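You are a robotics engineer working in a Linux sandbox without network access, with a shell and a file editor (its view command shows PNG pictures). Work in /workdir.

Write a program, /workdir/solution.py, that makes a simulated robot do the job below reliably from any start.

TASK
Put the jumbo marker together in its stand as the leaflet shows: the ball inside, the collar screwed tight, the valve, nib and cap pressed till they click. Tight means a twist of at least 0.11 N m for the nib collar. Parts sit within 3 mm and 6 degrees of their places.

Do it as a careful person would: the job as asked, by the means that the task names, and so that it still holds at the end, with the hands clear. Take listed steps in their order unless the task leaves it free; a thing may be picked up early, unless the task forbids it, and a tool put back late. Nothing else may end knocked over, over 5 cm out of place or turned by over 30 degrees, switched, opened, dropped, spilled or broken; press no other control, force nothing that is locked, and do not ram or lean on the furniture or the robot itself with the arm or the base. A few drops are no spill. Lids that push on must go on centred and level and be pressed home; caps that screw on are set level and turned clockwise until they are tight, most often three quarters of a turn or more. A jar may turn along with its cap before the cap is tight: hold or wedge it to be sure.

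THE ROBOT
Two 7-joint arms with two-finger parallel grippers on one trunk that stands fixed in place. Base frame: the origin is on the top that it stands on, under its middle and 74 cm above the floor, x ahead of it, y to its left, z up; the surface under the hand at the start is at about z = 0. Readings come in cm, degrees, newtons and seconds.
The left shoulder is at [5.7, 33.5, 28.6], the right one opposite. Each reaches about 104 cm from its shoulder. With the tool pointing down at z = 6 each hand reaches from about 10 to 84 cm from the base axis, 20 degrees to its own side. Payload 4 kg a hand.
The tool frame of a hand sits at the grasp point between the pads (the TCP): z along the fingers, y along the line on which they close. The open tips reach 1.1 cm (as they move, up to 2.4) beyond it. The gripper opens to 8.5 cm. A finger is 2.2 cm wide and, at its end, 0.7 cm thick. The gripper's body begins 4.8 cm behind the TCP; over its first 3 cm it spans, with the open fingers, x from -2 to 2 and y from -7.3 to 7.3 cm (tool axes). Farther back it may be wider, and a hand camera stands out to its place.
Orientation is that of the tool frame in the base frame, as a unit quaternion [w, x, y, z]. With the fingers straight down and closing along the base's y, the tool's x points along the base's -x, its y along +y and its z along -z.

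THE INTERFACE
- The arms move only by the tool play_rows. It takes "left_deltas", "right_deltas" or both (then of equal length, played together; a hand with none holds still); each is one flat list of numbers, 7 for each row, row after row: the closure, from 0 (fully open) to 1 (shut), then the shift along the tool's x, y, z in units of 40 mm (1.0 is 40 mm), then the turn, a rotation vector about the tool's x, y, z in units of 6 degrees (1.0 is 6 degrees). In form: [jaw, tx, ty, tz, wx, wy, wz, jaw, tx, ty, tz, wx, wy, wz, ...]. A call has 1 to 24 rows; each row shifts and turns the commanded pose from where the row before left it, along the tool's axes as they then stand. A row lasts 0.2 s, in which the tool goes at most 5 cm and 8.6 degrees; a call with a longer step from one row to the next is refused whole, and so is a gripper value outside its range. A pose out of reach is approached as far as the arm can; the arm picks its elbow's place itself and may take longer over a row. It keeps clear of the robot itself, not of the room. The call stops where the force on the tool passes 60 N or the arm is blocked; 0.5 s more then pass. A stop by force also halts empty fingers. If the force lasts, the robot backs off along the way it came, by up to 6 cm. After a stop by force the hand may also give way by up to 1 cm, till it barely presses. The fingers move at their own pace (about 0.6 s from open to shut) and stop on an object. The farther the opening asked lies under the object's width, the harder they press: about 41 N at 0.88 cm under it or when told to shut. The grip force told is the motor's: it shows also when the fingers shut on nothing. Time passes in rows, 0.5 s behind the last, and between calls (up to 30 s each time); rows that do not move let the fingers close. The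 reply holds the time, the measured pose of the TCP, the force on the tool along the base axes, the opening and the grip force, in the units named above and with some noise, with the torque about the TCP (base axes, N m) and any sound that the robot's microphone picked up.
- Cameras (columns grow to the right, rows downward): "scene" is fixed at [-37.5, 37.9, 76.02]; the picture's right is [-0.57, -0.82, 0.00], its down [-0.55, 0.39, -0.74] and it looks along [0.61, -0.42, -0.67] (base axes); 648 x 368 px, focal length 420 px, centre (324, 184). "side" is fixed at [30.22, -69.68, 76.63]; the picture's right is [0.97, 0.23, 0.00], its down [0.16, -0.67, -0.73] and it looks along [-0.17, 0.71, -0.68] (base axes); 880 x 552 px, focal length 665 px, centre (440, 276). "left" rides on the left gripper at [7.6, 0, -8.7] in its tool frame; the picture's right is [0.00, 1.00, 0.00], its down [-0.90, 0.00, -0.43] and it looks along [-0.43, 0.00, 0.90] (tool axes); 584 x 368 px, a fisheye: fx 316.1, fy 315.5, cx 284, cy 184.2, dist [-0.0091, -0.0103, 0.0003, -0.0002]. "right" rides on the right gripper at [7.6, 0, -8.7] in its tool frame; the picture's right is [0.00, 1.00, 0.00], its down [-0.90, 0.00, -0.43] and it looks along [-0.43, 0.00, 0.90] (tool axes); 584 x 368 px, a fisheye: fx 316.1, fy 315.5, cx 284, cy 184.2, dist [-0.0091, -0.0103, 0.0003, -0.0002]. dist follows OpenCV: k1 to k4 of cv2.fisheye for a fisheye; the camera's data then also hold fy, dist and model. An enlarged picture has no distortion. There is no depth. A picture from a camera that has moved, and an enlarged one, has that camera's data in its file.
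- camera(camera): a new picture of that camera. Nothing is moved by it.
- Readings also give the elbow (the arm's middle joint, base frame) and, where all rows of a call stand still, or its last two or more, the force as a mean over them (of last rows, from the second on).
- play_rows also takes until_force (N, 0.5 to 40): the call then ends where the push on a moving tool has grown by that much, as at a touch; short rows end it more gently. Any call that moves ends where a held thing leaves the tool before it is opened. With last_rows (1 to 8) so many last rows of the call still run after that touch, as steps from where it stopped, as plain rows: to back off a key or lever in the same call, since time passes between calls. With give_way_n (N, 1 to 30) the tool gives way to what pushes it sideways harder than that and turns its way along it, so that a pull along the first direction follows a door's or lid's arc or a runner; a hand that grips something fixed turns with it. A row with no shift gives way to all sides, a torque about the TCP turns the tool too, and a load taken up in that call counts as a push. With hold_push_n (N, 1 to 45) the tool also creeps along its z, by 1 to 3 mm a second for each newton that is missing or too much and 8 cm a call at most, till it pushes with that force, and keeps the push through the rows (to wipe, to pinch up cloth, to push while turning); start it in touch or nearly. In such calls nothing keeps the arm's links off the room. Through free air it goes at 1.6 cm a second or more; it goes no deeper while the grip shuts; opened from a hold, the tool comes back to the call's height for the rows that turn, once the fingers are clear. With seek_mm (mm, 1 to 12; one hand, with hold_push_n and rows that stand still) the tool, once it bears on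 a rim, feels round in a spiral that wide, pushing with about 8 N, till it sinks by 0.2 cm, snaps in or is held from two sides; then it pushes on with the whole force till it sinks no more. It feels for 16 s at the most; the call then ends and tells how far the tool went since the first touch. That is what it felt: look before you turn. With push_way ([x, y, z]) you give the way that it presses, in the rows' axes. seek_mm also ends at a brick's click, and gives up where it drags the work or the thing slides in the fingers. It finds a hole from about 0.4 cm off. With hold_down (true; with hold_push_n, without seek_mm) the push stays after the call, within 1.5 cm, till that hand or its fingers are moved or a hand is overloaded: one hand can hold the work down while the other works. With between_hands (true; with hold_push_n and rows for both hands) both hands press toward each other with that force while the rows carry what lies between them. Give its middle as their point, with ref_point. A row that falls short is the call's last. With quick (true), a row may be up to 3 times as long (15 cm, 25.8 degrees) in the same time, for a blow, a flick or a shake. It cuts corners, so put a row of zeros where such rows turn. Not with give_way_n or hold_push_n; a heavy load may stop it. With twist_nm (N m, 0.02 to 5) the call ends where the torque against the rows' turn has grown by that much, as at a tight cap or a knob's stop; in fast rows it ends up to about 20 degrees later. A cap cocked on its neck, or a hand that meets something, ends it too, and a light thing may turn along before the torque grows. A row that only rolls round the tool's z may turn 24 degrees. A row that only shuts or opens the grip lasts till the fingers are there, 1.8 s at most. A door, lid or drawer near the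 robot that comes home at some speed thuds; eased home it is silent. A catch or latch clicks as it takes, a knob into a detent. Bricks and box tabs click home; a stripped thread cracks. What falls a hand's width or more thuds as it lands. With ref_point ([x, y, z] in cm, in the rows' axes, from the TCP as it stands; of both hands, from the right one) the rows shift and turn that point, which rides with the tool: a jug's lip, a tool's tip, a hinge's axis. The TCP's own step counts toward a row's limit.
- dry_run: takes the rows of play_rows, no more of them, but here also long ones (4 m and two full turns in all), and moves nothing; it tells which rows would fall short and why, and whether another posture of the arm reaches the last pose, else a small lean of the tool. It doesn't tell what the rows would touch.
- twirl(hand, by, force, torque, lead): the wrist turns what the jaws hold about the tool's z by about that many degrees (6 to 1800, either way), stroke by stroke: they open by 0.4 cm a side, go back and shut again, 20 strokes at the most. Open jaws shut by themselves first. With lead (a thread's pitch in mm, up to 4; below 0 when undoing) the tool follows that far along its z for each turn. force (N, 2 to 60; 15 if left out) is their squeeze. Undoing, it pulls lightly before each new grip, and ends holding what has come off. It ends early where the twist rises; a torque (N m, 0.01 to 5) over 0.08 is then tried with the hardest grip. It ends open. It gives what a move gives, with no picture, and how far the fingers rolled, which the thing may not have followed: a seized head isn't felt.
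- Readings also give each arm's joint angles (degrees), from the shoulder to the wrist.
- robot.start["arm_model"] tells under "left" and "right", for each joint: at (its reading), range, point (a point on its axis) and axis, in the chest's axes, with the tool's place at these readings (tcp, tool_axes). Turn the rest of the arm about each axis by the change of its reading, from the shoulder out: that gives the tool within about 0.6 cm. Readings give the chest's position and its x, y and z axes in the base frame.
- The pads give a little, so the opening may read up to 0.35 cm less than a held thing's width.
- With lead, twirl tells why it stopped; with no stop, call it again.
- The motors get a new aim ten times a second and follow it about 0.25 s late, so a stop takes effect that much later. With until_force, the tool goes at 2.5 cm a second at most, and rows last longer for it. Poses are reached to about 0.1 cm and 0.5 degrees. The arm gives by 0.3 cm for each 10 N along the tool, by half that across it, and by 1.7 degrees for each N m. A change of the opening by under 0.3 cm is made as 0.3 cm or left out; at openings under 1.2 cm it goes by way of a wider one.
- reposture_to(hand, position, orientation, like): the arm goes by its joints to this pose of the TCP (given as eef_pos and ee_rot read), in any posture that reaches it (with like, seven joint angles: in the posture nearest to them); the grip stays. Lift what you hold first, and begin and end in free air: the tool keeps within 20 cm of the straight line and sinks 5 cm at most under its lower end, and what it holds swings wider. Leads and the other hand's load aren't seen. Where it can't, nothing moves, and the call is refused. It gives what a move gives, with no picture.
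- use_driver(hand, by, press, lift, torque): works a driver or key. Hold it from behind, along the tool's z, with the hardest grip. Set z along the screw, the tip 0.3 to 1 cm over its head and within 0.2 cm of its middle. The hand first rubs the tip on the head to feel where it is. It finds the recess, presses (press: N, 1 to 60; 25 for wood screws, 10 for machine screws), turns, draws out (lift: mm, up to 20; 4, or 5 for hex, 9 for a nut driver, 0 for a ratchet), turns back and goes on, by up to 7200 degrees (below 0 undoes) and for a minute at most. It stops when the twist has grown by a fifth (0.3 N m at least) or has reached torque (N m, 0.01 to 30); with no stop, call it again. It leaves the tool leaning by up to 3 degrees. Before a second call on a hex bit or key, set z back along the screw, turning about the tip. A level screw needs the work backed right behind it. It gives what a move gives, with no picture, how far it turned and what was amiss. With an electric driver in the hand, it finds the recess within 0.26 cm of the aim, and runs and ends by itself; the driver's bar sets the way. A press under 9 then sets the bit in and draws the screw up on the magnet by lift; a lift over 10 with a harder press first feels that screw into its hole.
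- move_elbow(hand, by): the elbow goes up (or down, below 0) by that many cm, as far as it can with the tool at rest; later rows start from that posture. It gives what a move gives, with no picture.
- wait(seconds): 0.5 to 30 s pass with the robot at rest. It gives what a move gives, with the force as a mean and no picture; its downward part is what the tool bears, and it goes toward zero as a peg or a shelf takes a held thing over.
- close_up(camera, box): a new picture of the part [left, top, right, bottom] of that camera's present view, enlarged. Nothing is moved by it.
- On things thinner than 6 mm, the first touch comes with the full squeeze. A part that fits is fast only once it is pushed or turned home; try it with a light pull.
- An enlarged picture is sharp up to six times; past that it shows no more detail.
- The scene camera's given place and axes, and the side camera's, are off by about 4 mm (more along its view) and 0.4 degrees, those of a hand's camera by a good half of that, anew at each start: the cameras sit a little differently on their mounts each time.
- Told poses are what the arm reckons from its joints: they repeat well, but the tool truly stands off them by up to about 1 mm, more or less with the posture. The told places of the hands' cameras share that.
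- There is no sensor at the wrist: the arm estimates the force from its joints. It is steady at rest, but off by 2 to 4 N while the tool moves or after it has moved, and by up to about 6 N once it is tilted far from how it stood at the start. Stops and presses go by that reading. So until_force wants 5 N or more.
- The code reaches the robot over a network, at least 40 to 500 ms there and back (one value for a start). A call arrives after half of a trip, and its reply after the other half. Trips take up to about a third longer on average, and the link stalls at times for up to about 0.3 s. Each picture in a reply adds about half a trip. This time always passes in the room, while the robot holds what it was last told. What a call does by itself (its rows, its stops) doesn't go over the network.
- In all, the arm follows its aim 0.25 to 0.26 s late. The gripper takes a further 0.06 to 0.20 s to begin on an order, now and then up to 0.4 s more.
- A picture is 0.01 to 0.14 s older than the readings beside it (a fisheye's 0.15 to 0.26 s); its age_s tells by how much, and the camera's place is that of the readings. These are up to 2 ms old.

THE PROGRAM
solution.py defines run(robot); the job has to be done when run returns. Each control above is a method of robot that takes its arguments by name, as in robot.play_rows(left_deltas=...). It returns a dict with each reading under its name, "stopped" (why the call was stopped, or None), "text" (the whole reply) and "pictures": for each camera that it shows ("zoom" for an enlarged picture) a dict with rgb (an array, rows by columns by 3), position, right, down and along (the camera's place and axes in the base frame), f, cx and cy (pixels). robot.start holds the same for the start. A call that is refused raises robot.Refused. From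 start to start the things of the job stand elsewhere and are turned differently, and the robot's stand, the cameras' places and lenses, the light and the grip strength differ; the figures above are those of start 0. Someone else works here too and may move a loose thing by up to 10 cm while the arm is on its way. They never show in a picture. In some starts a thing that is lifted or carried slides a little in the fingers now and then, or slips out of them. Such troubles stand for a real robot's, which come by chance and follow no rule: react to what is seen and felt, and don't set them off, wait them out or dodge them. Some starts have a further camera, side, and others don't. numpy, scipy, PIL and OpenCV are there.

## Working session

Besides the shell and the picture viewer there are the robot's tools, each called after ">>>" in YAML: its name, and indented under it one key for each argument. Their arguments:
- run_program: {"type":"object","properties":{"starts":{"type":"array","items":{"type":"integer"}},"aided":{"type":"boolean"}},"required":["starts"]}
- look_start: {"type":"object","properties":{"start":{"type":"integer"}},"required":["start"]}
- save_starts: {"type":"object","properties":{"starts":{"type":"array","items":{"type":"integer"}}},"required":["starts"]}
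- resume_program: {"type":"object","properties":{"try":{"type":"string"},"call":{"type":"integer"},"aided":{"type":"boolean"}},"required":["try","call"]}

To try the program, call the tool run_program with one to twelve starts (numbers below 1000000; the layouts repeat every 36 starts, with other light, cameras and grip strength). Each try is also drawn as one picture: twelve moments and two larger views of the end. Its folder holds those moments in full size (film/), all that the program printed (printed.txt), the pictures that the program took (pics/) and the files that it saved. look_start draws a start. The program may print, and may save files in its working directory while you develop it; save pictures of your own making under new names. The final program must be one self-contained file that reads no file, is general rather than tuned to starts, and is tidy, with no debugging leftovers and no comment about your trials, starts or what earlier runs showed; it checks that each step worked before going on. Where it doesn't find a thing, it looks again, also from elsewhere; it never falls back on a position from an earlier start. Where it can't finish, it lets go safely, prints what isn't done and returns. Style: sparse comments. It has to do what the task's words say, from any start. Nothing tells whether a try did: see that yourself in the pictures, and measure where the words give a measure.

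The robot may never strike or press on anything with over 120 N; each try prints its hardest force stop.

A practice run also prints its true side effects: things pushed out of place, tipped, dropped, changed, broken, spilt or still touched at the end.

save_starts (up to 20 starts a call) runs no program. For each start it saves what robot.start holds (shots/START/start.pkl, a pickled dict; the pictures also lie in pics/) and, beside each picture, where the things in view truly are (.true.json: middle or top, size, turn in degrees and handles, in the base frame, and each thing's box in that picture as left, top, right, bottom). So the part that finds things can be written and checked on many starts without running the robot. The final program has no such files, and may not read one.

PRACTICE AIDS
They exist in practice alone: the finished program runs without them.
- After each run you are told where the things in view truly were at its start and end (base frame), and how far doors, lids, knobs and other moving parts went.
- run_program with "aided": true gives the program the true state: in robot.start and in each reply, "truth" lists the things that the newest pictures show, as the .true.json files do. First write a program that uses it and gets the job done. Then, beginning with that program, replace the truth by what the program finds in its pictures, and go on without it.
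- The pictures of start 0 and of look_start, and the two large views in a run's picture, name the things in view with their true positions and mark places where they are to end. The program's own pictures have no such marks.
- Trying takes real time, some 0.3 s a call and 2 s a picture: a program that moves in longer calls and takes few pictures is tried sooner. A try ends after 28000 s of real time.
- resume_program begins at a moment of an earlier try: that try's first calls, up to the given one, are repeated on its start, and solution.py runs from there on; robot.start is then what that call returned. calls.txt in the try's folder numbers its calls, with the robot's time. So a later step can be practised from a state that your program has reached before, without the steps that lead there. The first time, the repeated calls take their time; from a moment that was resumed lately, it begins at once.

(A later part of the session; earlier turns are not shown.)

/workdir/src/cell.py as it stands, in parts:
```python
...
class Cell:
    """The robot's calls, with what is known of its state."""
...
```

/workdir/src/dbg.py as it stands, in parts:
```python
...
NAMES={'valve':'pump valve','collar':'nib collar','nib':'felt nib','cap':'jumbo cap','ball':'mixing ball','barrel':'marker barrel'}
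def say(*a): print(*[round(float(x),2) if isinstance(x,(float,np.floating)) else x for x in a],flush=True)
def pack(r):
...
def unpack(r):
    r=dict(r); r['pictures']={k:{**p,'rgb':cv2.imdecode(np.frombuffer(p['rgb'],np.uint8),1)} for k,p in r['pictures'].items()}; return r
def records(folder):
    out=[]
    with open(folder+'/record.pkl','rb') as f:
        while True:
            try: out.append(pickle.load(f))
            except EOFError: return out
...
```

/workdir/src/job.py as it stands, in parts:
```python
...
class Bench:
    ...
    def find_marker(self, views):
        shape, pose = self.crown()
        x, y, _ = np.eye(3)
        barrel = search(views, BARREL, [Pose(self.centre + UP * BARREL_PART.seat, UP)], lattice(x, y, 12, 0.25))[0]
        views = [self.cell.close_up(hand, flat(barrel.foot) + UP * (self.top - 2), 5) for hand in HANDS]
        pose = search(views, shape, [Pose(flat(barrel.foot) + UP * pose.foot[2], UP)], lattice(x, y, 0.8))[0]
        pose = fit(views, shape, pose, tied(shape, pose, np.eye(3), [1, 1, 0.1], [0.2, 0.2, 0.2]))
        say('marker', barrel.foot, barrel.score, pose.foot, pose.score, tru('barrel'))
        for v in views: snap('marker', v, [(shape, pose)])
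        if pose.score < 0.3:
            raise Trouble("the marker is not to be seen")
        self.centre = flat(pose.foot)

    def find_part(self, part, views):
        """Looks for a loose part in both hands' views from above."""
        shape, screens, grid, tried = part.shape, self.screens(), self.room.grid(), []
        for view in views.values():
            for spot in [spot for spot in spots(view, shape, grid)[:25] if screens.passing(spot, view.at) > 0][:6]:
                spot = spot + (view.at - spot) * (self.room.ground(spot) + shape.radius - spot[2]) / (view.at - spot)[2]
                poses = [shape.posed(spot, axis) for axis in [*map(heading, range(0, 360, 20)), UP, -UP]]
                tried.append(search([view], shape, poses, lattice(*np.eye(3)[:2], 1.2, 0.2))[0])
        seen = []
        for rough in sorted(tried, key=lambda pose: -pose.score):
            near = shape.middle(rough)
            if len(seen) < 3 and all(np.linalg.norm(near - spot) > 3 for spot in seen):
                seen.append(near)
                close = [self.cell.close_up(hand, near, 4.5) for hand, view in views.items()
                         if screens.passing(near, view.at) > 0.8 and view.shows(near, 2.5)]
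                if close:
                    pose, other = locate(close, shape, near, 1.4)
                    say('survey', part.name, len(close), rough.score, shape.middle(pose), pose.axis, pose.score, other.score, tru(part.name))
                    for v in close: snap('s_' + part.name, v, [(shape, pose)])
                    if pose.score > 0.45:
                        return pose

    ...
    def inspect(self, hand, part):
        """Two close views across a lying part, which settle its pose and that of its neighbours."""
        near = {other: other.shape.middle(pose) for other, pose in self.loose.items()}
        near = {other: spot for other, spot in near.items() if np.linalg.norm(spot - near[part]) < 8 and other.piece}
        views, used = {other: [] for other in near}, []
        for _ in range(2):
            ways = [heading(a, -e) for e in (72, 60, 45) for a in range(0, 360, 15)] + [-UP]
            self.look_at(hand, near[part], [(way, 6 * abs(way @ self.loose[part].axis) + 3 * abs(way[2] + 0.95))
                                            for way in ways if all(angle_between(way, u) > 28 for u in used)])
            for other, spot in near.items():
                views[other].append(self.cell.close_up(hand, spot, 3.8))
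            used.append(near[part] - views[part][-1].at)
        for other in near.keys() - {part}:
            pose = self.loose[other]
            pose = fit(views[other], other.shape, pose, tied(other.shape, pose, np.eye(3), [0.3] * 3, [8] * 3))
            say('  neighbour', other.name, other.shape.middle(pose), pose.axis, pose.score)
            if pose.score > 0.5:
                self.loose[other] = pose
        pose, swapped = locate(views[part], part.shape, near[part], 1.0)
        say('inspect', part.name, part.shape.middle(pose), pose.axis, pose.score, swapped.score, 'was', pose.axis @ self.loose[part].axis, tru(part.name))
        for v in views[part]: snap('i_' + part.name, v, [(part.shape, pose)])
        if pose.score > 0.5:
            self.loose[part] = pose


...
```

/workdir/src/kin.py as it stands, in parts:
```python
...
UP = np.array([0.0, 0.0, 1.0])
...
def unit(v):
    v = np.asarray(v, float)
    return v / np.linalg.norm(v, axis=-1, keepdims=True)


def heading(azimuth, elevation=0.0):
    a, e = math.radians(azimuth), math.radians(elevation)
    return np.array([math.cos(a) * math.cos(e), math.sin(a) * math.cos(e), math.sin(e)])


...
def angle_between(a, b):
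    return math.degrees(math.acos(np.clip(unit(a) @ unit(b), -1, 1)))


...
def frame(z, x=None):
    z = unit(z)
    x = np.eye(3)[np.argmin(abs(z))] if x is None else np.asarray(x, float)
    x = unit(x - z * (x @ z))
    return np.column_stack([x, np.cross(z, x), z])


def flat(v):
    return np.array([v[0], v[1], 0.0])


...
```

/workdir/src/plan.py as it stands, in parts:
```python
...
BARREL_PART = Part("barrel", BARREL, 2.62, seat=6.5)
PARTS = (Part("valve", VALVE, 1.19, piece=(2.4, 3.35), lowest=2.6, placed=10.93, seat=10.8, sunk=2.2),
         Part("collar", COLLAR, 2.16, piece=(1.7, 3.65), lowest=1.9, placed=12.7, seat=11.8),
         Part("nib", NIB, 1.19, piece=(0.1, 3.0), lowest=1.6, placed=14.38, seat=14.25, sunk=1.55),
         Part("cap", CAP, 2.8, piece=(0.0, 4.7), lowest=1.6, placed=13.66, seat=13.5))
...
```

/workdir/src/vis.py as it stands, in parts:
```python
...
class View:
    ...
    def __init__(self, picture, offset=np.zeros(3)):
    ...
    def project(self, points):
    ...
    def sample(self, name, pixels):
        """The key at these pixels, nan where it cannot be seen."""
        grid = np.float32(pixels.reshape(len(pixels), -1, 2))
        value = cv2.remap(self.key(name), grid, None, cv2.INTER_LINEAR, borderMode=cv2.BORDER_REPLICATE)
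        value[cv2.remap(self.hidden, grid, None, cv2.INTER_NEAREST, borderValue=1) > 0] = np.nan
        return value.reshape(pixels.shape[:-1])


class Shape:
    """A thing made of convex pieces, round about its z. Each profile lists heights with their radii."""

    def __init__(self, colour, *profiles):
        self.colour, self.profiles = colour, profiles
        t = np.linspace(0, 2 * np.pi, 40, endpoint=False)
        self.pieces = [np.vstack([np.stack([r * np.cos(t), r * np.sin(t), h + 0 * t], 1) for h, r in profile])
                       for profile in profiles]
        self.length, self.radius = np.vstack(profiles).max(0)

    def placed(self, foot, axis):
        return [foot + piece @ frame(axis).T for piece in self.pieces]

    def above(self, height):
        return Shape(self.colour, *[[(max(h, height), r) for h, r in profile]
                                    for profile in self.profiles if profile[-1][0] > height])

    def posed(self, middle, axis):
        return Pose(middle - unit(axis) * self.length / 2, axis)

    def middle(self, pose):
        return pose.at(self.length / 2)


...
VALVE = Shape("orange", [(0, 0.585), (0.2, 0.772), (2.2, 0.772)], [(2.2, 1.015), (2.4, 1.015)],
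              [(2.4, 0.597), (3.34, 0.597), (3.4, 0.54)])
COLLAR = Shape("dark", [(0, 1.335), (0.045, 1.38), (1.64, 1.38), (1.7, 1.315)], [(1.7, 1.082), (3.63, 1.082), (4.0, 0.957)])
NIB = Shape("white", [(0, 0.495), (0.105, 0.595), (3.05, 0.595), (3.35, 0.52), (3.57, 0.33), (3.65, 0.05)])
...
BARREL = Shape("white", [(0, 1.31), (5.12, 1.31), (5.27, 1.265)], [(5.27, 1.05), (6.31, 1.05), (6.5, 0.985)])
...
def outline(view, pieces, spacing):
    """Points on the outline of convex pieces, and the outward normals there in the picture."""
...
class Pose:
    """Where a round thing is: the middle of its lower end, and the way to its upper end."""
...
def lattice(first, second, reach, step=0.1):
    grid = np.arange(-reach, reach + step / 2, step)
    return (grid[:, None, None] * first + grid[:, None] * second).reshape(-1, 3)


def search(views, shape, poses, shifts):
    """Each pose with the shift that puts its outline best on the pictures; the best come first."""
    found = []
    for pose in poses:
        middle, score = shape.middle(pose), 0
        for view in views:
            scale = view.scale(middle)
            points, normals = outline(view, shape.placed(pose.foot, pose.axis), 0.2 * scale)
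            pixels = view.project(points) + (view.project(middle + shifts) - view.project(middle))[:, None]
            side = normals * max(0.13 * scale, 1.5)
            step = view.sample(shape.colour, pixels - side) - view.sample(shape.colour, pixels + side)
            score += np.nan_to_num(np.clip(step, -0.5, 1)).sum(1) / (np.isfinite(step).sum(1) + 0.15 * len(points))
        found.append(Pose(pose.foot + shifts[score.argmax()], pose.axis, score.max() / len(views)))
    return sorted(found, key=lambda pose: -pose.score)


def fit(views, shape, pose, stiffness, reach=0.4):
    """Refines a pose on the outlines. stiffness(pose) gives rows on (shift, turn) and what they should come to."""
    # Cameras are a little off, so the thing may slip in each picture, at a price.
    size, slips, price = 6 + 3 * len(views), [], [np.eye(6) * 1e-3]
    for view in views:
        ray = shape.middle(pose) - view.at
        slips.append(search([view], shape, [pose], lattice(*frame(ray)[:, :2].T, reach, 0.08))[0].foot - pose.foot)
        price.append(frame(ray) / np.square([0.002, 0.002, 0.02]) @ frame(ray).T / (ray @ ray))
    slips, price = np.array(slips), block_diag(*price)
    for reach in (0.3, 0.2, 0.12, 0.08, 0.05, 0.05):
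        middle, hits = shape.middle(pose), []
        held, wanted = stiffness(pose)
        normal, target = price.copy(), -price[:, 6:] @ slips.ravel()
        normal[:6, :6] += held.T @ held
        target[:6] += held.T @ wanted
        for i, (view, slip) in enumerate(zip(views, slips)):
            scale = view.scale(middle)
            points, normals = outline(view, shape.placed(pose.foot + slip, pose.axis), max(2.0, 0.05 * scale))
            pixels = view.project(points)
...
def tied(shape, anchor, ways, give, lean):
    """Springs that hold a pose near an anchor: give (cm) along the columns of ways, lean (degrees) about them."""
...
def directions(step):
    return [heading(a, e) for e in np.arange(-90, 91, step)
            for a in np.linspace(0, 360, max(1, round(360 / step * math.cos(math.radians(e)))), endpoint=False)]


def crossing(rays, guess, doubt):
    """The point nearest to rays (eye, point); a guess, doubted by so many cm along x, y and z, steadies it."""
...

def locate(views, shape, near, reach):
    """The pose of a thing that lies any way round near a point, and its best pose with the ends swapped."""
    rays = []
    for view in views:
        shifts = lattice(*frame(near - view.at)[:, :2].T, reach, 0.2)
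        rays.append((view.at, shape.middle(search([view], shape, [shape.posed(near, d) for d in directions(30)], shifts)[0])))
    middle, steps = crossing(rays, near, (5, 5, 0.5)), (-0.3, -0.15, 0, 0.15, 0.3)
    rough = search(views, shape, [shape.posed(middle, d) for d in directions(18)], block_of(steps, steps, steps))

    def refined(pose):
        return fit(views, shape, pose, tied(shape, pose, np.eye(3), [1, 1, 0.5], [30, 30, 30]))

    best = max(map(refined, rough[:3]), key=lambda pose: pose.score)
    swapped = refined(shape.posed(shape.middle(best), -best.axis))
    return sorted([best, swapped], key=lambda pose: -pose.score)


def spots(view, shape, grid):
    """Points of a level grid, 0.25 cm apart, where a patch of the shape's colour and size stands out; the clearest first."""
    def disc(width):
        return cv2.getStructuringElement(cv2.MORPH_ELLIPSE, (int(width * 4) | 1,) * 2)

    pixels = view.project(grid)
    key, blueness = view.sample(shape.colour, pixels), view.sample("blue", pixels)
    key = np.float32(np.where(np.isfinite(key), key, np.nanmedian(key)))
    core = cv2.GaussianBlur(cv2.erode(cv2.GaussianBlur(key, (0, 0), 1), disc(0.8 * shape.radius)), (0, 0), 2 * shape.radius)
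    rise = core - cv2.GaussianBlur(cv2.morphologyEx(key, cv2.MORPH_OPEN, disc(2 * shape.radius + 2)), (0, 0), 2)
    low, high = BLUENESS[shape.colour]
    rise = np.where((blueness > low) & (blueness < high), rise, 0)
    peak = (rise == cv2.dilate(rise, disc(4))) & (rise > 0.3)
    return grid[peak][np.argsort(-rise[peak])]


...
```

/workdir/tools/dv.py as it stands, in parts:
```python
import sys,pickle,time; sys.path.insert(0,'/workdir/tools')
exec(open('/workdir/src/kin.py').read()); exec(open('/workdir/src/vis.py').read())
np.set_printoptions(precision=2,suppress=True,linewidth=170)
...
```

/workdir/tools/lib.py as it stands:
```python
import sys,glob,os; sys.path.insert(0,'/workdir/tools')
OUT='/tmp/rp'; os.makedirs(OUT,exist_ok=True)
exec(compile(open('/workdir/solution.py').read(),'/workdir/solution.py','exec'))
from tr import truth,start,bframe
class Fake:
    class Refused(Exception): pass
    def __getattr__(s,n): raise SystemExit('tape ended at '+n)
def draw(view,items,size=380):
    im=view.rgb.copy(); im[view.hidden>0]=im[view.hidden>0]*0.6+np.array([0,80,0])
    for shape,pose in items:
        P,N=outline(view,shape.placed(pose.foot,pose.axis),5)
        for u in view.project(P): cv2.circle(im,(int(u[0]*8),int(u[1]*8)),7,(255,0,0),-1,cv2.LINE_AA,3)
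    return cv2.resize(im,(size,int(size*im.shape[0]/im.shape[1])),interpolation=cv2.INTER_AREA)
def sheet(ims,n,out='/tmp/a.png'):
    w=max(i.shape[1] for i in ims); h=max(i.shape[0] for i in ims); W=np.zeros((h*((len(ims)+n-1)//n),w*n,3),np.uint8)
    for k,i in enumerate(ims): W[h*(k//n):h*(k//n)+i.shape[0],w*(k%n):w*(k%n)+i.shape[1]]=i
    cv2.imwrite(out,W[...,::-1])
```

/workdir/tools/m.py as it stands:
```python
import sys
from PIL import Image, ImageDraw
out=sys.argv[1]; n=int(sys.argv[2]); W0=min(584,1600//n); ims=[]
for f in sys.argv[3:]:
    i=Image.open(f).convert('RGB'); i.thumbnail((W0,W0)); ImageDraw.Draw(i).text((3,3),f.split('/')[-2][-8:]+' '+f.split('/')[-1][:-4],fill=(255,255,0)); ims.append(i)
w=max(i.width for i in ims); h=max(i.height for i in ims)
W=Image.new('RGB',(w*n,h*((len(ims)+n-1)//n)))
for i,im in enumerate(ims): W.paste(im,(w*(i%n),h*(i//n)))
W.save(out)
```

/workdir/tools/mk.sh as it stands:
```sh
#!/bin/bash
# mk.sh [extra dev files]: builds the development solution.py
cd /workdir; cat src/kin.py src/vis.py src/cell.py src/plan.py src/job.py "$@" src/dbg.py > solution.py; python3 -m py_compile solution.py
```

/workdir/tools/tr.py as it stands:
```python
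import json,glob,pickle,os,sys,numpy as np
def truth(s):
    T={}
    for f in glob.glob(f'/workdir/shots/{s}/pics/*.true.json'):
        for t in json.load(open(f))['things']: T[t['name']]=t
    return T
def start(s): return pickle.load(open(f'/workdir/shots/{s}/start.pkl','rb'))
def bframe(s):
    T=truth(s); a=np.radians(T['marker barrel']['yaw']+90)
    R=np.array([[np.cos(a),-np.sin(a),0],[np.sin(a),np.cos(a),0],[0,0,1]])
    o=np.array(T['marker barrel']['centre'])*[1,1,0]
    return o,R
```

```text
truly, at the end (base frame, cm): mixing ball middle [33.1, 13.4, 2.9], turned -103.0 degrees; pump valve middle [23.0, 25.7, 1.6], turned 68.0 degrees; nib collar middle [13.2, -20.1, 2.5], turned 127.0 degrees; felt nib middle [14.6, 19.4, 0.6], turned 169.0 degrees; jumbo cap middle [25.6, -12.4, 2.6], turned 43.0 degrees; marker barrel middle [22.8, 0.4, 7.4], turned -103.0 degrees; marker stand middle [22.8, 0.4, 3.2], turned -103.0 degrees; marker parts board middle [26.7, -0.5, 0.6], turned -103.0 degrees; parts block middle [28.0, 14.6, 1.8], turned -103.0 degrees; jumbo marker leaflet middle [53.4, -9.4, 13.3], turned -112.0 degrees
0. 134.  22.  55. 159.] 2.37 1 True
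inspect collar [ 13.22 -20.08   2.67] [-0.95 -0.26 -0.17] 0.95 0.58 was 0.99 
  #39 play l t 56.1 [24.83, 36.57, 6.36] F [-0.6, -0.1, 1.0] gap 8.51 0.1  
travel left [22.9  19.69  8.29] [-0.52  0.   -0.85] [ -5.  41. -38. 122.  10.  53. 140.] 1.15 2 True
  #45 play l t 65.8 [22.9, 19.67, 8.26] F [0.2, 1.5, 1.1] gap 8.51 0.1  
travel left [12.13 19.92  8.91] [-0.16  0.37 -0.92] [ 30.  33. -47. 137.  26.  47. 123.] 2.24 1 True
inspect nib [14.68 19.43  0.76] [-0.21 -0.98 -0.  ] 0.95 0.73 was 1.0 
  #48 play r t 69.7 [14.19, -22.78, 10.85] F [1.0, -1.1, -1.1] gap 8.51 0.0  
travel right [ 31.88 -13.94  12.5 ] [-0.38 -0.05 -0.92] [ 14.  34. -21. 106.   2.  63.  99.] 0.8 1 True
  #52 play r t 75.8 [31.87, -13.97, 12.47] F [0.4, -0.9, 0.1] gap 8.51 0.0  
travel right [ 26.8  -11.24  14.2 ] [ 0.06  0.05 -1.  ] [ 10.  16. -43. 130.  21.  36. 158.] 1.38 1 True
inspect cap [ 25.61 -12.49   2.69] [-0.69  0.72 -0.  ] 0.98 0.91 was 1.0 
......................................................................................................................................................................................................................................................................................................................................................................................................................................................................................................................................................................................................................................................................................................................................................................................................................................................................................................................................................................................................................................................................................................................................................................................................................................................................................................................................................................................................................................................................................................................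......................................
calls 54 real 113 cpu 10

start 118: the program ran to its end; ended at 53 s after 44 calls; force stops 0; side effects: none; picture: runs/024_start118/film.png
truly, at the start (base frame, cm): mixing ball middle [28.5, 10.3, 2.9], turned -100.0 degrees; pump valve middle [21.5, 19.1, 2.1], turned 69.0 degrees; nib collar middle [15.3, -24.2, 2.5], turned 47.0 degrees; felt nib middle [10.7, 14.2, 0.6], turned -14.0 degrees; jumbo cap middle [17.4, -11.7, 2.6], turned -63.0 degrees; jumbo marker leaflet middle [51.7, -3.4, 13.3], turned -91.0 degrees; marker barrel middle [18.8, -3.2, 7.4], turned -100.0 degrees; parts block middle [23.4, 11.3, 1.8], turned -100.0 degrees; marker parts board middle [22.7, -3.9, 0.6], turned -100.0 degrees; marker stand middle [18.8, -3.2, 3.2], turned -100.0 degrees
truly, at the end (base frame, cm): mixing ball middle [28.5, 10.3, 2.9], turned -100.0 degrees; pump valve middle [21.5, 19.1, 2.1], turned 69.0 degrees; nib collar middle [15.3, -24.2, 2.5], turned 47.0 degrees; felt nib middle [10.7, 14.2, 0.6], turned -14.0 degrees; jumbo cap middle [17.4, -11.7, 2.6], turned -63.0 degrees; marker barrel middle [18.8, -3.2, 7.4], turned -100.0 degrees; parts block middle [23.4, 11.3, 1.8], turned -100.0 degrees; marker stand middle [18.8, -3.2, 3.2], turned -100.0 degrees; marker parts board middle [22.7, -3.9, 0.6], turned -100.0 degrees; jumbo marker leaflet middle [51.7, -3.4, 13.3], turned -91.0 degrees
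-44. 129.  21.  64. 125.] 1.43 1 True
inspect collar [ 15.35 -24.15   2.42] [-0.01  0.99 -0.16] 0.97 0.58 was 1.0 
  #31 play l t 32.7 [28.49, 21.57, 12.41] F [1.6, -1.6, 1.1] gap 8.53 0.1  
travel left [17.23 12.8  11.81] [-0.38 -0.05 -0.92] [ -7.  38. -65. 130.  20.  45. 154.] 1.18 1 True
  #34 play l t 35.9 [17.22, 12.78, 11.81] F [0.3, -0.7, 2.2] gap 8.53 0.1  
travel left [18.61 19.52  9.22] [-0.69 -0.23 -0.69] [ -3.  42. -18. 126. -15.  55.  82.] 1.91 1 True
inspect nib [10.69 14.27  0.49] [ 0.25  0.97 -0.  ] 0.95 0.7 was 0.97 
  #38 play r t 42.5 [13.33, -21.92, 12.12] F [0.7, 1.3, 0.4] gap 8.53 0.1  
travel right [ 24.37 -14.23  12.51] [-0.38  0.25 -0.89] [-15.  32. -48. 126.  -1.  44. 154.] 0.94 1 True
  #42 play r t 47.3 [24.32, -14.25, 12.54] F [0.8, 0.4, 0.0] gap 8.53 0.0  
travel right [ 19.49 -12.18  14.9 ] [-0.01 -0.11 -0.99] [ 22.  16. -45. 129.  18.  47.  56.] 1.67 1 True
inspect cap [ 17.43 -11.68   2.6 ] [ 0.9   0.45 -0.  ] 0.98 0.91 was 1.0 
................................................................................................................................................................................................................................................................................................................................................................................................................................................................................................................................................................................................................................................................................................................................................................................................................................................................................................................................................................................................................................................................................................................................................................................................................................................................................................................................................................................................................................................................................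............................................................................
calls 44 real 87 cpu 9

start 119: the program ran to its end; ended at 95 s after 57 calls; force stops 0; side effects: none; picture: runs/024_start119/film.png
truly, at the start (base frame, cm): mixing ball middle [28.4, 19.7, 2.9], turned -91.0 degrees; pump valve middle [21.3, 24.5, 2.1], turned 102.0 degrees; nib collar middle [26.8, -15.5, 2.5], turned 87.0 degrees; felt nib middle [14.5, 22.4, 1.8], turned 130.0 degrees; jumbo cap middle [24.8, -4.6, 2.6], turned -26.0 degrees; marker barrel middle [21.1, 4.8, 7.4], turned -91.0 degrees; jumbo marker leaflet middle [53.4, 12.9, 13.3], turned -88.0 degrees; marker stand middle [21.1, 4.8, 3.2], turned -91.0 degrees; marker parts board middle [25.1, 4.7, 0.6], turned -91.0 degrees; parts block middle [23.2, 19.8, 1.8], turned -91.0 degrees
truly, at the end (base frame, cm): mixing ball middle [28.4, 19.7, 2.9], turned -91.0 degrees; pump valve middle [21.3, 24.5, 2.1], turned 102.0 degrees; nib collar middle [26.8, -15.5, 2.5], turned 87.0 degrees; felt nib middle [14.5, 22.4, 1.8], turned 130.0 degrees; jumbo cap middle [24.8, -4.6, 2.6], turned -26.0 degrees; marker barrel middle [21.1, 4.8, 7.4], turned -91.0 degrees; marker parts board middle [25.1, 4.7, 0.6], turned -91.0 degrees; marker stand middle [21.1, 4.8, 3.2], turned -91.0 degrees; jumbo marker leaflet middle [53.4, 12.9, 13.3], turned -88.0 degrees; parts block middle [23.2, 19.8, 1.8], turned -91.0 degrees
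1.  -0.  91. 140.] -8.72 1 True
travel left [16.87 14.77 10.91] [-0.21  0.44 -0.87] [  61.   29.   -0.  121.    2.   59. -152.] 1.05 1 True
  #42 play l t 64.2 [16.85, 14.82, 10.92] F [0.6, 1.9, 2.9] gap 8.53 0.0  
travel left [14.78 17.75 12.98] [-0.19  0.51 -0.84] [ 46.  29. -25. 123.  12.  64. -41.] 2.72 2 True
  neighbour valve [21.37 24.67  2.02] [-0.65 -0.75  0.12] 0.97
inspect nib [14.49 22.43  1.63] [-0.77 -0.64 -0.  ] 0.9 0.67 was 1.0 
  #48 play r t 76.8 [34.16, -43.23, 39.94] F [1.6, 0.9, -2.0] gap 8.53 0.0  
travel left [28.97 52.27 40.  ] [-0. -0. -1.] [-41.  -2.  -1.  91.  -0.  91. -20.] -8.46 1 True
travel right [27.17 -2.96 14.36] [ 0.04 -0.15 -0.99] [ 41.  27. -25. 109.  21.  55. 100.] 1.19 1 True
  #55 play r t 90.8 [27.22, -2.94, 14.35] F [1.8, -0.1, -0.9] gap 8.53 0.0  
travel right [ 31.26 -10.03  11.32] [-0.41  0.31 -0.86] [  4.  35. -21. 113. -19.  52. 124.] 0.74 1 True
inspect cap [24.82 -4.6   2.52] [0.44 0.9  0.  ] 0.98 0.91 was 1.0 
..................................................................................................................................................................................................................................................................................................................................................................................................................................................................................................................................................................................................................................................................................................................................................................................................................................................................................................................................................................................................................................................................................................................................................................................................................................................................................................................................................................................................................................................................................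..........................................................................
calls 57 real 137 cpu 10
```

```bash
cd /workdir; grep -h "^calls" runs/024*/printed.txt
```

```text
calls 58 real 124 cpu 10
calls 49 real 110 cpu 10
calls 53 real 119 cpu 10
calls 57 real 118 cpu 10
calls 52 real 115 cpu 10
calls 56 real 112 cpu 10
calls 51 real 115 cpu 10
calls 2 real 11 cpu 4
calls 48 real 109 cpu 10
calls 54 real 113 cpu 10
calls 44 real 87 cpu 9
calls 57 real 137 cpu 10
```

```bash
cd /workdir && python3 - <<'E'
p='/workdir/src/dbg.py'; s=open(p).read()
s=s.replace("def say(*a): print(*[round(float(x),2) if isinstance(x,(float,np.floating)) else x for x in a],flush=True)",
"LOGFILE=open('log.txt','w') if OUT=='.' else None\ndef say(*a): print(*[round(float(x),2) if isinstance(x,(float,np.floating)) else x for x in a],flush=True,file=LOGFILE)")
open(p,'w').write(s)
E
sed -i "/print('.' \* 1500)/d" src/job.py; tools/mk.sh
grep -h "^survey\|^marker" runs/024_start{109,113}/printed.txt; grep "^inspect" runs/024*/printed.txt | awk '{print $1,$2,$(NF-3),$(NF-2),$NF}' | awk '$3<0.85 || $5<0.9'; python3 tools/m.py /tmp/a.png 4 runs/024_start109/*{survey,_collar,_nib}* runs/024_start113/*{survey,s_collar,s_nib,i_cap}*
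```

```text
marker [20.07  1.43  6.5 ] 0.64 [20.02  1.43  6.51] 0.75 
survey valve 2 0.82 [24.81 21.18  2.  ] [ 0.99 -0.05  0.11] 0.97 0.48 
survey collar 2 0.87 [  9.02 -12.49   1.35] [ 0.7   0.68 -0.21] 0.54 0.4 
survey nib 2 0.87 [16.02 26.66  0.82] [-0.57  0.08  0.82] 0.56 0.46 
survey cap 2 0.87 [ 22.82 -20.83   2.48] [ 0.96 -0.28 -0.01] 0.94 0.88 
marker [18.4  -0.03  6.5 ] 0.65 [18.47 -0.28  6.64] 0.75 
survey valve 2 0.86 [24.19  6.26  2.64] [-0.01  0.99  0.12] 0.86 0.45 
survey collar 2 0.87 [ 22.81 -26.61   2.24] [0.99 0.11 0.11] 0.54 0.46 
survey nib 1 0.87 [  6.11 -13.8    0.45] [-0.6   0.53 -0.6 ] 0.91 0.77 
survey cap 1 0.77 [20.77  5.98  2.78] [0.99 0.15 0.  ] 0.95 0.55 
runs/024_start109/printed.txt:inspect collar 0.52 0.43 0.99
runs/024_start109/printed.txt:inspect nib 0.8 0.61 0.41
runs/024_start110/printed.txt:inspect collar 0.88 0.44 0.55
runs/024_start113/printed.txt:inspect valve 0.84 0.47 1.0
runs/024_start113/printed.txt:inspect collar 0.96 0.55 -1.0
runs/024_start113/printed.txt:inspect nib 0.93 0.72 0.72
runs/024_start113/printed.txt:inspect cap 0.74 0.72 1.0
runs/024_start114/printed.txt:inspect valve 0.7 0.31 1.0
runs/024_start116/printed.txt:inspect nib 0.83 0.66 1.0
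runs/024_start117/printed.txt:inspect valve 0.84 0.52 1.0
```

View /tmp/a.png

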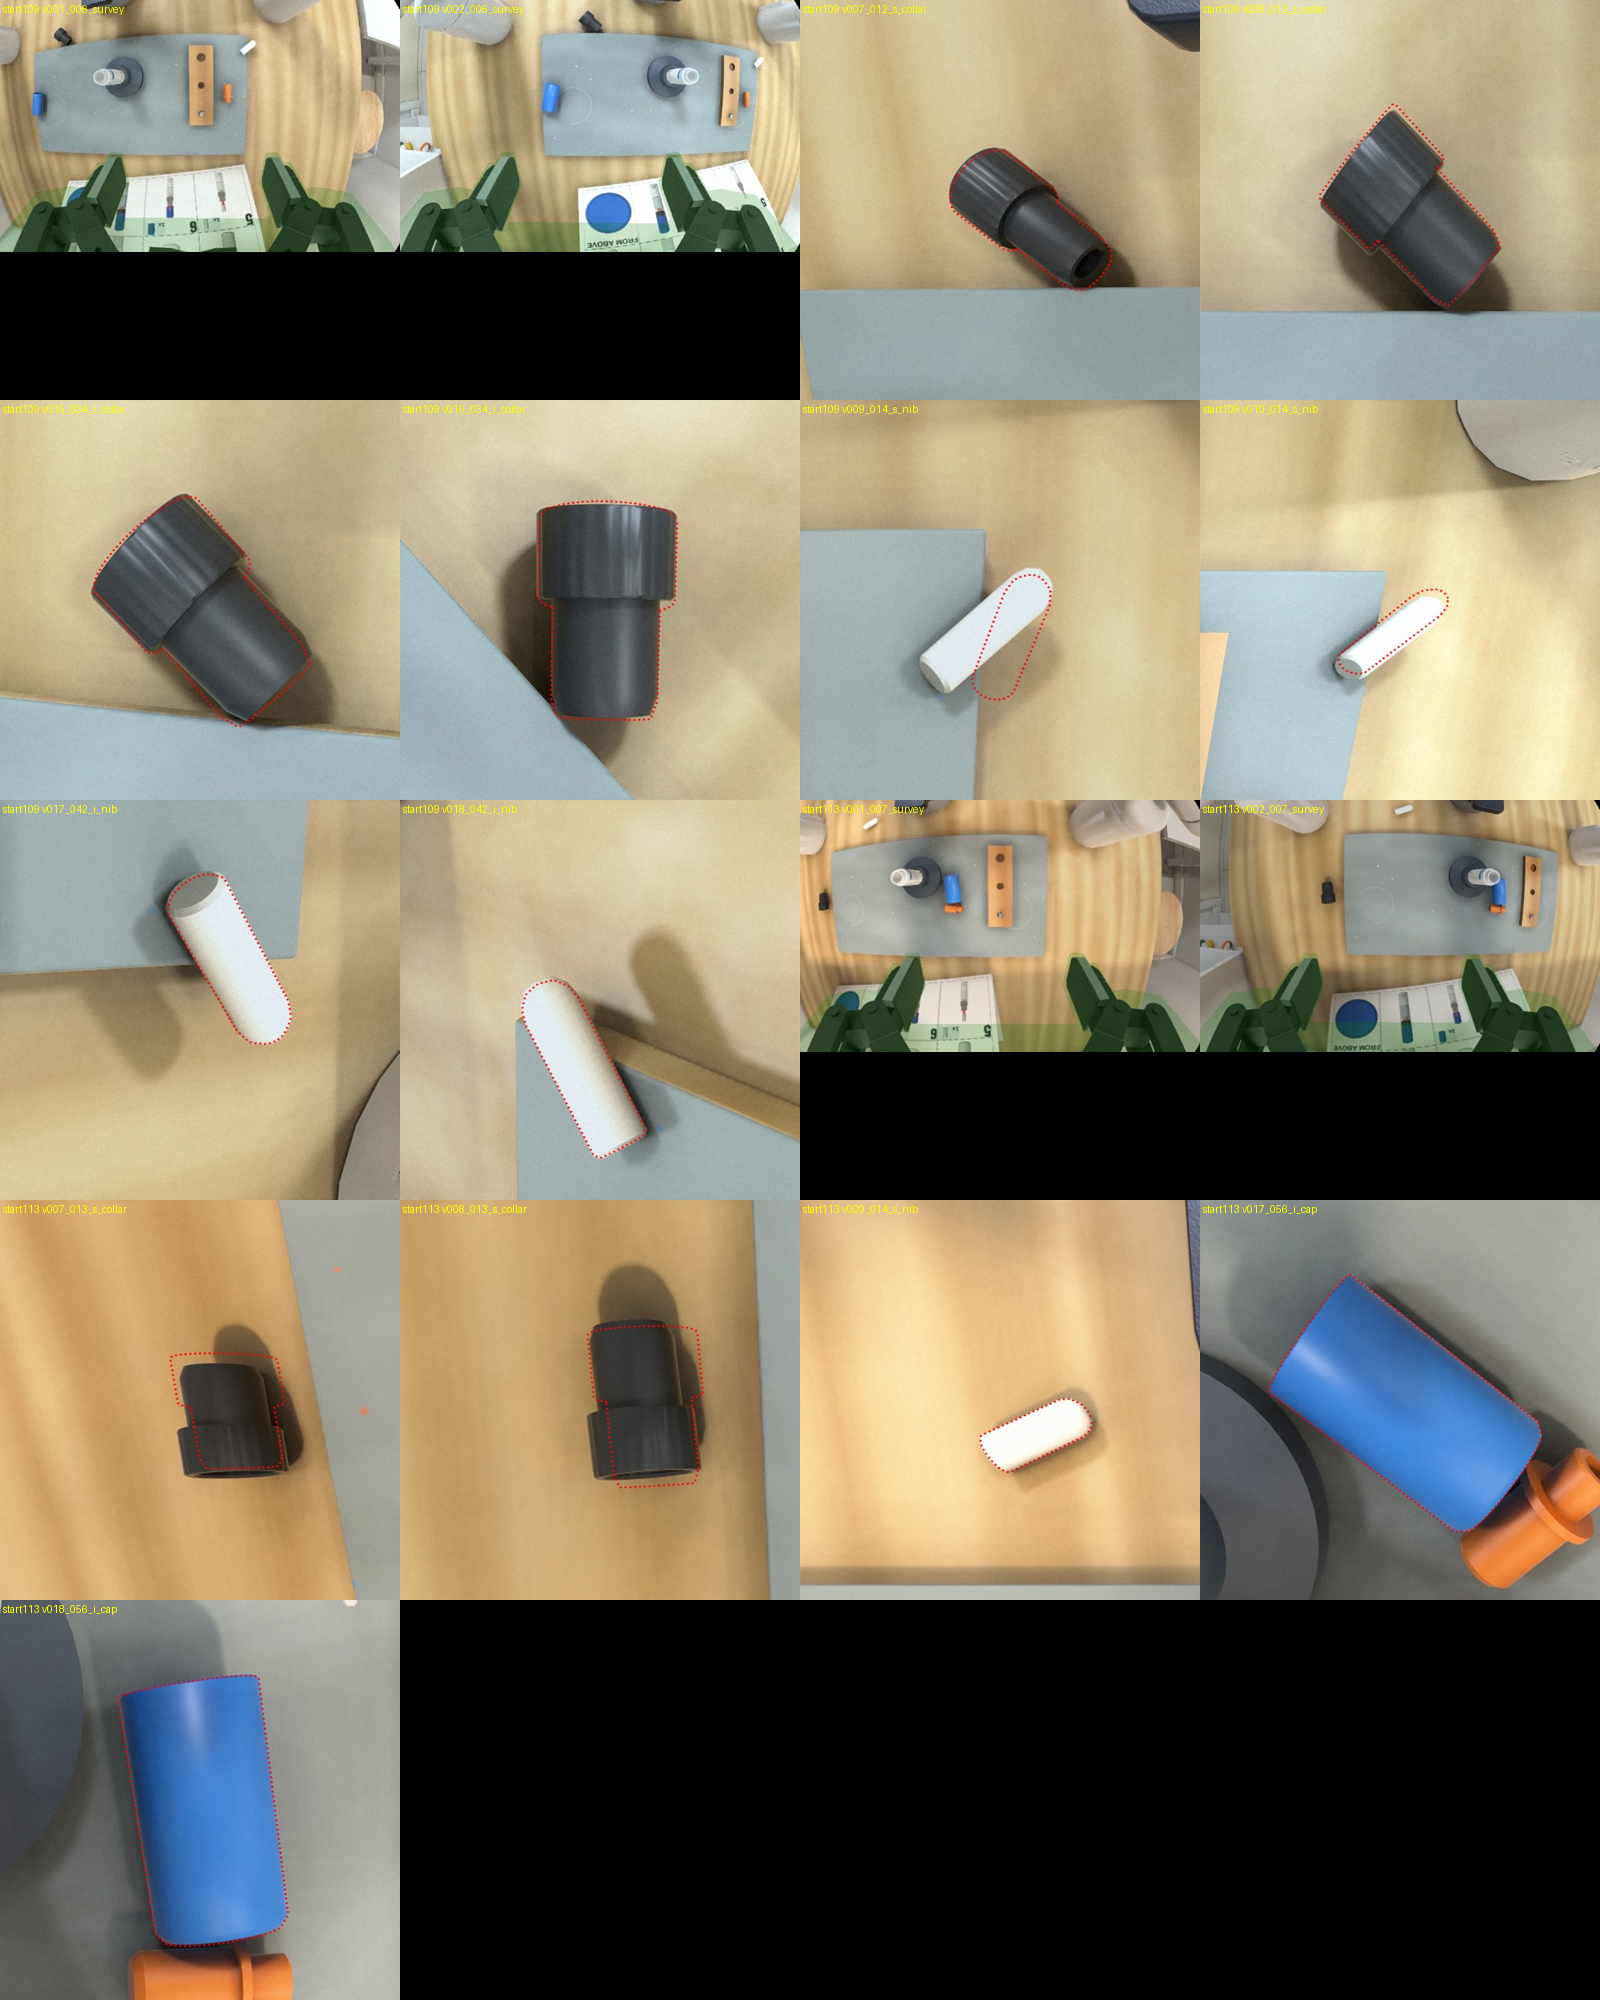

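```bash
cd /workdir && python3 - <<'E'
p='/workdir/src/vis.py'; s=open(p).read()
old=s[s.index('def search('):s.index('def fit(')]
new='''def contrast(view, colour, pixels, side):
    """How clearly the key falls across these pixels, from -0.5 to 1; nan where it cannot be seen."""
    return np.clip(view.sample(colour, pixels - side) - view.sample(colour, pixels + side), -0.5, 1)


def slid(views, shape, pose, shifts):
    """The pose with the shift that puts its outline best on the pictures."""
    middle, score = shape.middle(pose), 0
    for view in views:
        scale = view.scale(middle)
        points, normals = outline(view, shape.placed(pose.foot, pose.axis), 0.2 * scale)
        pixels = view.project(points) + (view.project(middle + shifts) - view.project(middle))[:, None]
        step = contrast(view, shape.colour, pixels, normals * max(0.13 * scale, 1.5))
        score += np.nansum(step, 1) / (np.isfinite(step).sum(1) + 0.15 * len(points))
    return Pose(pose.foot + shifts[score.argmax()], pose.axis, score.max() / len(views))


def across(view, point, reach, step):
    return lattice(*frame(point - view.at)[:, :2].T, reach, step)


def best_of(poses):
    return max(poses, key=lambda pose: pose.score)


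'''
s=s.replace(old,new)
s=s.replace("slips.append(search([view], shape, [pose], lattice(*frame(ray)[:, :2].T, reach, 0.08))[0].foot - pose.foot)","slips.append(slid([view], shape, pose, across(view, pose.foot, reach, 0.08)).foot - pose.foot)")
s=s.replace("for reach in (0.3, 0.2, 0.12, 0.08, 0.05, 0.05):\n        middle, hits","for reach in (0.3, 0.25, 0.2, 0.15, 0.12, 0.08, 0.05, 0.05):\n        middle, hits")
old=s[s.index('def locate('):s.index('def spots(')]
new='''def way_round(views, shape, pose):
    """How much better, up to 1, the pictures show the ends where the pose has them than the other way round."""
    steps = [], []
    for view in views:
        own = fit([view], shape, pose, tied(shape, pose, frame(pose.foot - view.at), [9, 9, 0.3], [1, 1, 9]))
        scale, rivals = view.scale(own.foot), (own, shape.posed(shape.middle(own), -own.axis))
        lines = [outline(view, shape.placed(rival.foot, rival.axis), 1.0) for rival in rivals]
        pixels = [view.project(points) for points, _ in lines]
        apart = np.linalg.norm(pixels[0][:, None] - pixels[1], axis=-1)
        for k in (0, 1):
            differs = apart.min(1 - k) > 0.055 * scale
            if differs.any():
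                steps[k].extend(contrast(view, shape.colour, pixels[k][differs], lines[k][1][differs] * max(0.04 * scale, 1.5)))
    mine, rival = (np.nansum(step) / (np.isfinite(step).sum() + 10) for step in steps)
    return mine - rival


def locate(views, shape, near, reach):
    """The pose of a thing that lies any way round near a point; it most likely lies flat."""
    flat_ways, rough = [heading(a, shape.rest) for a in range(0, 360, 10)], []
    for k, axis in enumerate(flat_ways + directions(20)):
        seen = [slid([view], shape, shape.posed(near, axis), across(view, near, reach, 0.2)) for view in views]
        middle = crossing([(view.at, shape.middle(pose)) for view, pose in zip(views, seen)], near, (5, 5, 0.5))
        rough.append(shape.posed(middle, axis, np.mean([pose.score for pose in seen]) + 0.04 * (k < len(flat_ways))))

    def refined(pose):
        lean = 30 if len(views) > 1 else 0.3
        return fit(views, shape, pose, tied(shape, pose, np.eye(3), [1, 1, 0.5], [lean, lean, 30]))

    pose = refined(best_of(map(refined, sorted(rough, key=lambda pose: -pose.score)[:4])))
    return pose if way_round(views, shape, pose) > 0 else refined(shape.posed(shape.middle(pose), -pose.axis))


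'''
s=s.replace(old,new)
s=s.replace('''    def __init__(self, colour, *profiles):
        self.colour, self.profiles = colour, profiles''','''    def __init__(self, colour, *profiles, rest=0.0):
        self.colour, self.profiles, self.rest = colour, profiles, rest''')
s=s.replace('Each profile lists heights with their radii."""','Profiles list heights and radii; rest is its slope as it lies."""')
s=s.replace('''    def posed(self, middle, axis):
        return Pose(middle - unit(axis) * self.length / 2, axis)''','''    def posed(self, middle, axis, score=0.0):
        return Pose(middle - unit(axis) * self.length / 2, axis, score)''')
s=s.replace('(3.4, 0.54)])','(3.4, 0.54)], rest=6.6)').replace(''' [(1.7, 1.082), (3.63, 1.082), (4.0, 0.957)])''','''
               [(1.7, 1.082), (3.63, 1.082), (4.0, 0.957)], rest=-8.6)''')
open(p,'w').write(s)
p='/workdir/src/job.py'; s=open(p).read()
s=s.replace("search(views, BARREL, [Pose(self.centre + UP * BARREL_PART.seat, UP)], lattice(x, y, 12, 0.25))[0]","slid(views, BARREL, Pose(self.centre + UP * BARREL_PART.seat, UP), lattice(x, y, 12, 0.25))")
s=s.replace("search(views, shape, [Pose(flat(barrel.foot) + UP * pose.foot[2], UP)], lattice(x, y, 0.8))[0]","slid(views, shape, Pose(flat(barrel.foot) + UP * pose.foot[2], UP), lattice(x, y, 0.8))")
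s=s.replace('''                poses = [shape.posed(spot, axis) for axis in [*map(heading, range(0, 360, 20)), UP, -UP]]
                tried.append(search([view], shape, poses, lattice(*np.eye(3)[:2], 1.2, 0.2))[0])''','''                tried.append(best_of(slid([view], shape, shape.posed(spot, axis), lattice(*np.eye(3)[:2], 1.2, 0.2))
                                     for axis in [*map(heading, range(0, 360, 20)), UP, -UP]))''')
s=s.replace("pose, other = locate(close","pose = locate(close").replace("pose.score, other.score,","pose.score,")
s=s.replace("pose, swapped = locate(views[part]","pose = locate(views[part]").replace("swapped.score","way_round(views[part], part.shape, pose)")
open(p,'w').write(s)
E
tools/mk.sh
cat > /tmp/t3.py <<'E'
exec(open('/workdir/tools/lib.py').read())
import re
ims=[]
for f in sorted(glob.glob('/workdir/runs/024_*'))[int(sys.argv[1])::2]:
    s=int(f.split('start')[1]); T=truth(s%36); R=records(f); fk=Fake(); fk.start=unpack(R[0][2]); c=Cell(fk)
    V={}
    for i,(n,k,r) in enumerate(R):
        if n=='close_up': V[i]=c.view(k['camera'],unpack(r)['pictures']['zoom'])
        elif not isinstance(r,str) and 'left_eef_pos' in r: c.reading=unpack(r)
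    line=[]
    for g in sorted(glob.glob(f+'/v*_[si]_*.jpg')):
        pass
    groups={}
    for g in sorted(glob.glob(f+'/v*_[si]_*.jpg')):
        m=re.search(r'v\d+_(\d+)_([si])_(\w+)',g); im=cv2.imread(g)[...,::-1].astype(float)
        i=min((i for i in V if V[i].rgb.shape==im.shape),key=lambda i:abs(V[i].rgb[::8,::8]-im[::8,::8]).mean())
        groups.setdefault((m[2],m[3],m[1]),[]).append(V[i])
    for (kind,name,_),vs in groups.items():
        part=[p for p in PARTS if p.name==name][0]; tc=np.array(T[NAMES[name]]['centre']); t=time.time()
        p=locate(vs,part.shape,tc+np.random.default_rng(1).uniform(-.6,.6,3),1.4 if kind=='s' else 1.0)
        line.append('%s-%s e%.2f t%+.0f s%.2f w%.2f'%(kind,name[:3],np.linalg.norm(part.shape.middle(p)-tc),angle_between(p.axis,UP)-T[NAMES[name]]['tilt'],p.score,way_round(vs,part.shape,p)))
    print(s,' | '.join(line),round(time.time()-t,1),flush=True)
E
python3 /tmp/t3.py 0 > /tmp/o0 & python3 /tmp/t3.py 1 > /tmp/o1; wait; sort /tmp/o0 /tmp/o1
```

```text
108 s-val e0.06 t-0 s0.83 w0.80 | s-col e0.09 t+0 s0.81 w0.76 | s-nib e0.13 t-0 s0.89 w0.69 | s-cap e0.21 t-1 s0.82 w0.57 | i-val e0.22 t+0 s0.95 w0.95 | i-col e0.11 t-0 s0.87 w0.72 | i-nib e0.12 t-0 s0.94 w0.79 | i-cap e0.11 t-0 s0.98 w0.70 0.5
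109 s-val e0.11 t+0 s0.97 w0.97 | s-col e0.11 t+0 s0.74 w0.74 | s-nib e0.06 t-1 s0.90 w0.73 | s-cap e0.18 t+1 s0.93 w0.68 | i-val e0.23 t+0 s0.96 w1.00 | i-col e0.09 t-0 s0.85 w0.64 | i-nib e0.27 t-0 s0.81 w0.59 | i-cap e0.10 t-0 s0.96 w0.76 0.5
110 s-val e0.27 t+0 s0.97 w1.01 | s-col e0.58 t+1 s0.74 w0.66 | s-nib e0.47 t-1 s0.96 w0.88 | s-cap e0.53 t-0 s0.98 w0.61 | i-val e0.23 t+0 s0.95 w0.98 | i-col e0.20 t-0 s0.88 w0.59 | i-nib e0.20 t+0 s0.96 w0.93 | i-cap e0.18 t-0 s0.98 w0.74 0.6
111 s-val e0.21 t+0 s0.96 w0.99 | s-col e0.56 t-0 s0.61 w0.67 | s-nib e0.18 t+0 s0.96 w0.87 | s-cap e0.18 t+0 s0.93 w0.69 | i-val e0.23 t+0 s0.98 w0.99 | i-col e0.13 t+0 s0.86 w0.81 | i-nib e0.07 t-0 s0.95 w0.87 | i-cap e0.15 t-0 s0.98 w0.75 0.6
112 s-val e0.51 t-0 s0.96 w1.00 | s-col e0.24 t-0 s0.95 w0.90 | s-nib e0.45 t-1 s0.97 w0.89 | s-cap e0.41 t-1 s0.84 w0.68 | i-val e0.09 t+0 s0.96 w1.05 | i-col e0.13 t-0 s0.93 w0.96 | i-nib e0.12 t-0 s0.97 w0.95 | i-cap e0.05 t-0 s0.95 w0.72 0.6
113 s-val e0.45 t-0 s0.86 w0.88 | s-col e0.76 t+0 s0.83 w0.51 | s-nib e0.38 t+0 s0.92 w0.96 | s-cap e0.40 t-0 s0.98 w0.61 | i-val e0.20 t+1 s0.82 w0.90 | i-col e0.11 t-0 s0.96 w0.68 | i-nib e0.05 t-0 s0.93 w0.88 | i-cap e0.19 t-0 s0.74 w0.68 0.6
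114 s-val e0.05 t+1 s0.82 w0.89 | s-col e0.11 t-0 s0.86 w0.63 | s-nib e0.07 t-0 s0.96 w0.84 | s-cap e0.19 t-1 s0.98 w0.95 | i-val e0.13 t-0 s0.70 w0.79 | i-col e0.21 t-0 s0.95 w0.73 | i-nib e0.05 t+0 s0.96 w0.86 | i-cap e0.19 t-0 s0.98 w0.79 0.6
115  0.9
116 s-val e0.37 t+0 s0.87 w0.83 | s-col e0.27 t-0 s0.87 w0.75 | s-nib e0.25 t-0 s0.85 w0.94 | s-cap e0.25 t+1 s0.97 w0.74 | i-val e0.25 t+1 s0.95 w1.00 | i-col e0.13 t+0 s0.96 w0.89 | i-nib e0.09 t+0 s0.83 w0.62 | i-cap e0.09 t-0 s0.98 w0.77 0.6
117 s-val e0.82 t+0 s0.88 w0.62 | s-col e0.46 t+1 s0.75 w0.52 | s-nib e0.69 t+0 s0.96 w0.87 | s-cap e0.38 t+0 s0.96 w0.71 | i-val e0.11 t+0 s0.82 w0.90 | i-col e0.18 t+1 s0.95 w0.66 | i-nib e0.18 t+0 s0.95 w0.94 | i-cap e0.13 t+0 s0.98 w0.78 0.6
118 s-val e0.90 t+0 s0.95 w0.89 | s-col e0.58 t-0 s0.87 w0.85 | s-nib e0.86 t+0 s0.97 w0.83 | s-cap e0.48 t+1 s0.90 w0.40 | i-val e0.05 t+0 s0.97 w1.02 | i-col e0.10 t+0 s0.97 w0.93 | i-nib e0.14 t+0 s0.95 w0.96 | i-cap e0.03 t+0 s0.98 w0.71 0.6
119 s-val e0.16 t-0 s0.95 w0.95 | s-col e0.17 t-0 s0.86 w0.86 | s-nib e0.18 t-0 s0.89 w0.76 | s-cap e0.10 t+0 s0.98 w0.72 | i-val e0.12 t+0 s0.98 w1.01 | i-col e0.06 t-0 s0.96 w0.89 | i-nib e0.18 t+0 s0.90 w0.62 | i-cap e0.08 t-0 s0.98 w0.77 0.6
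```

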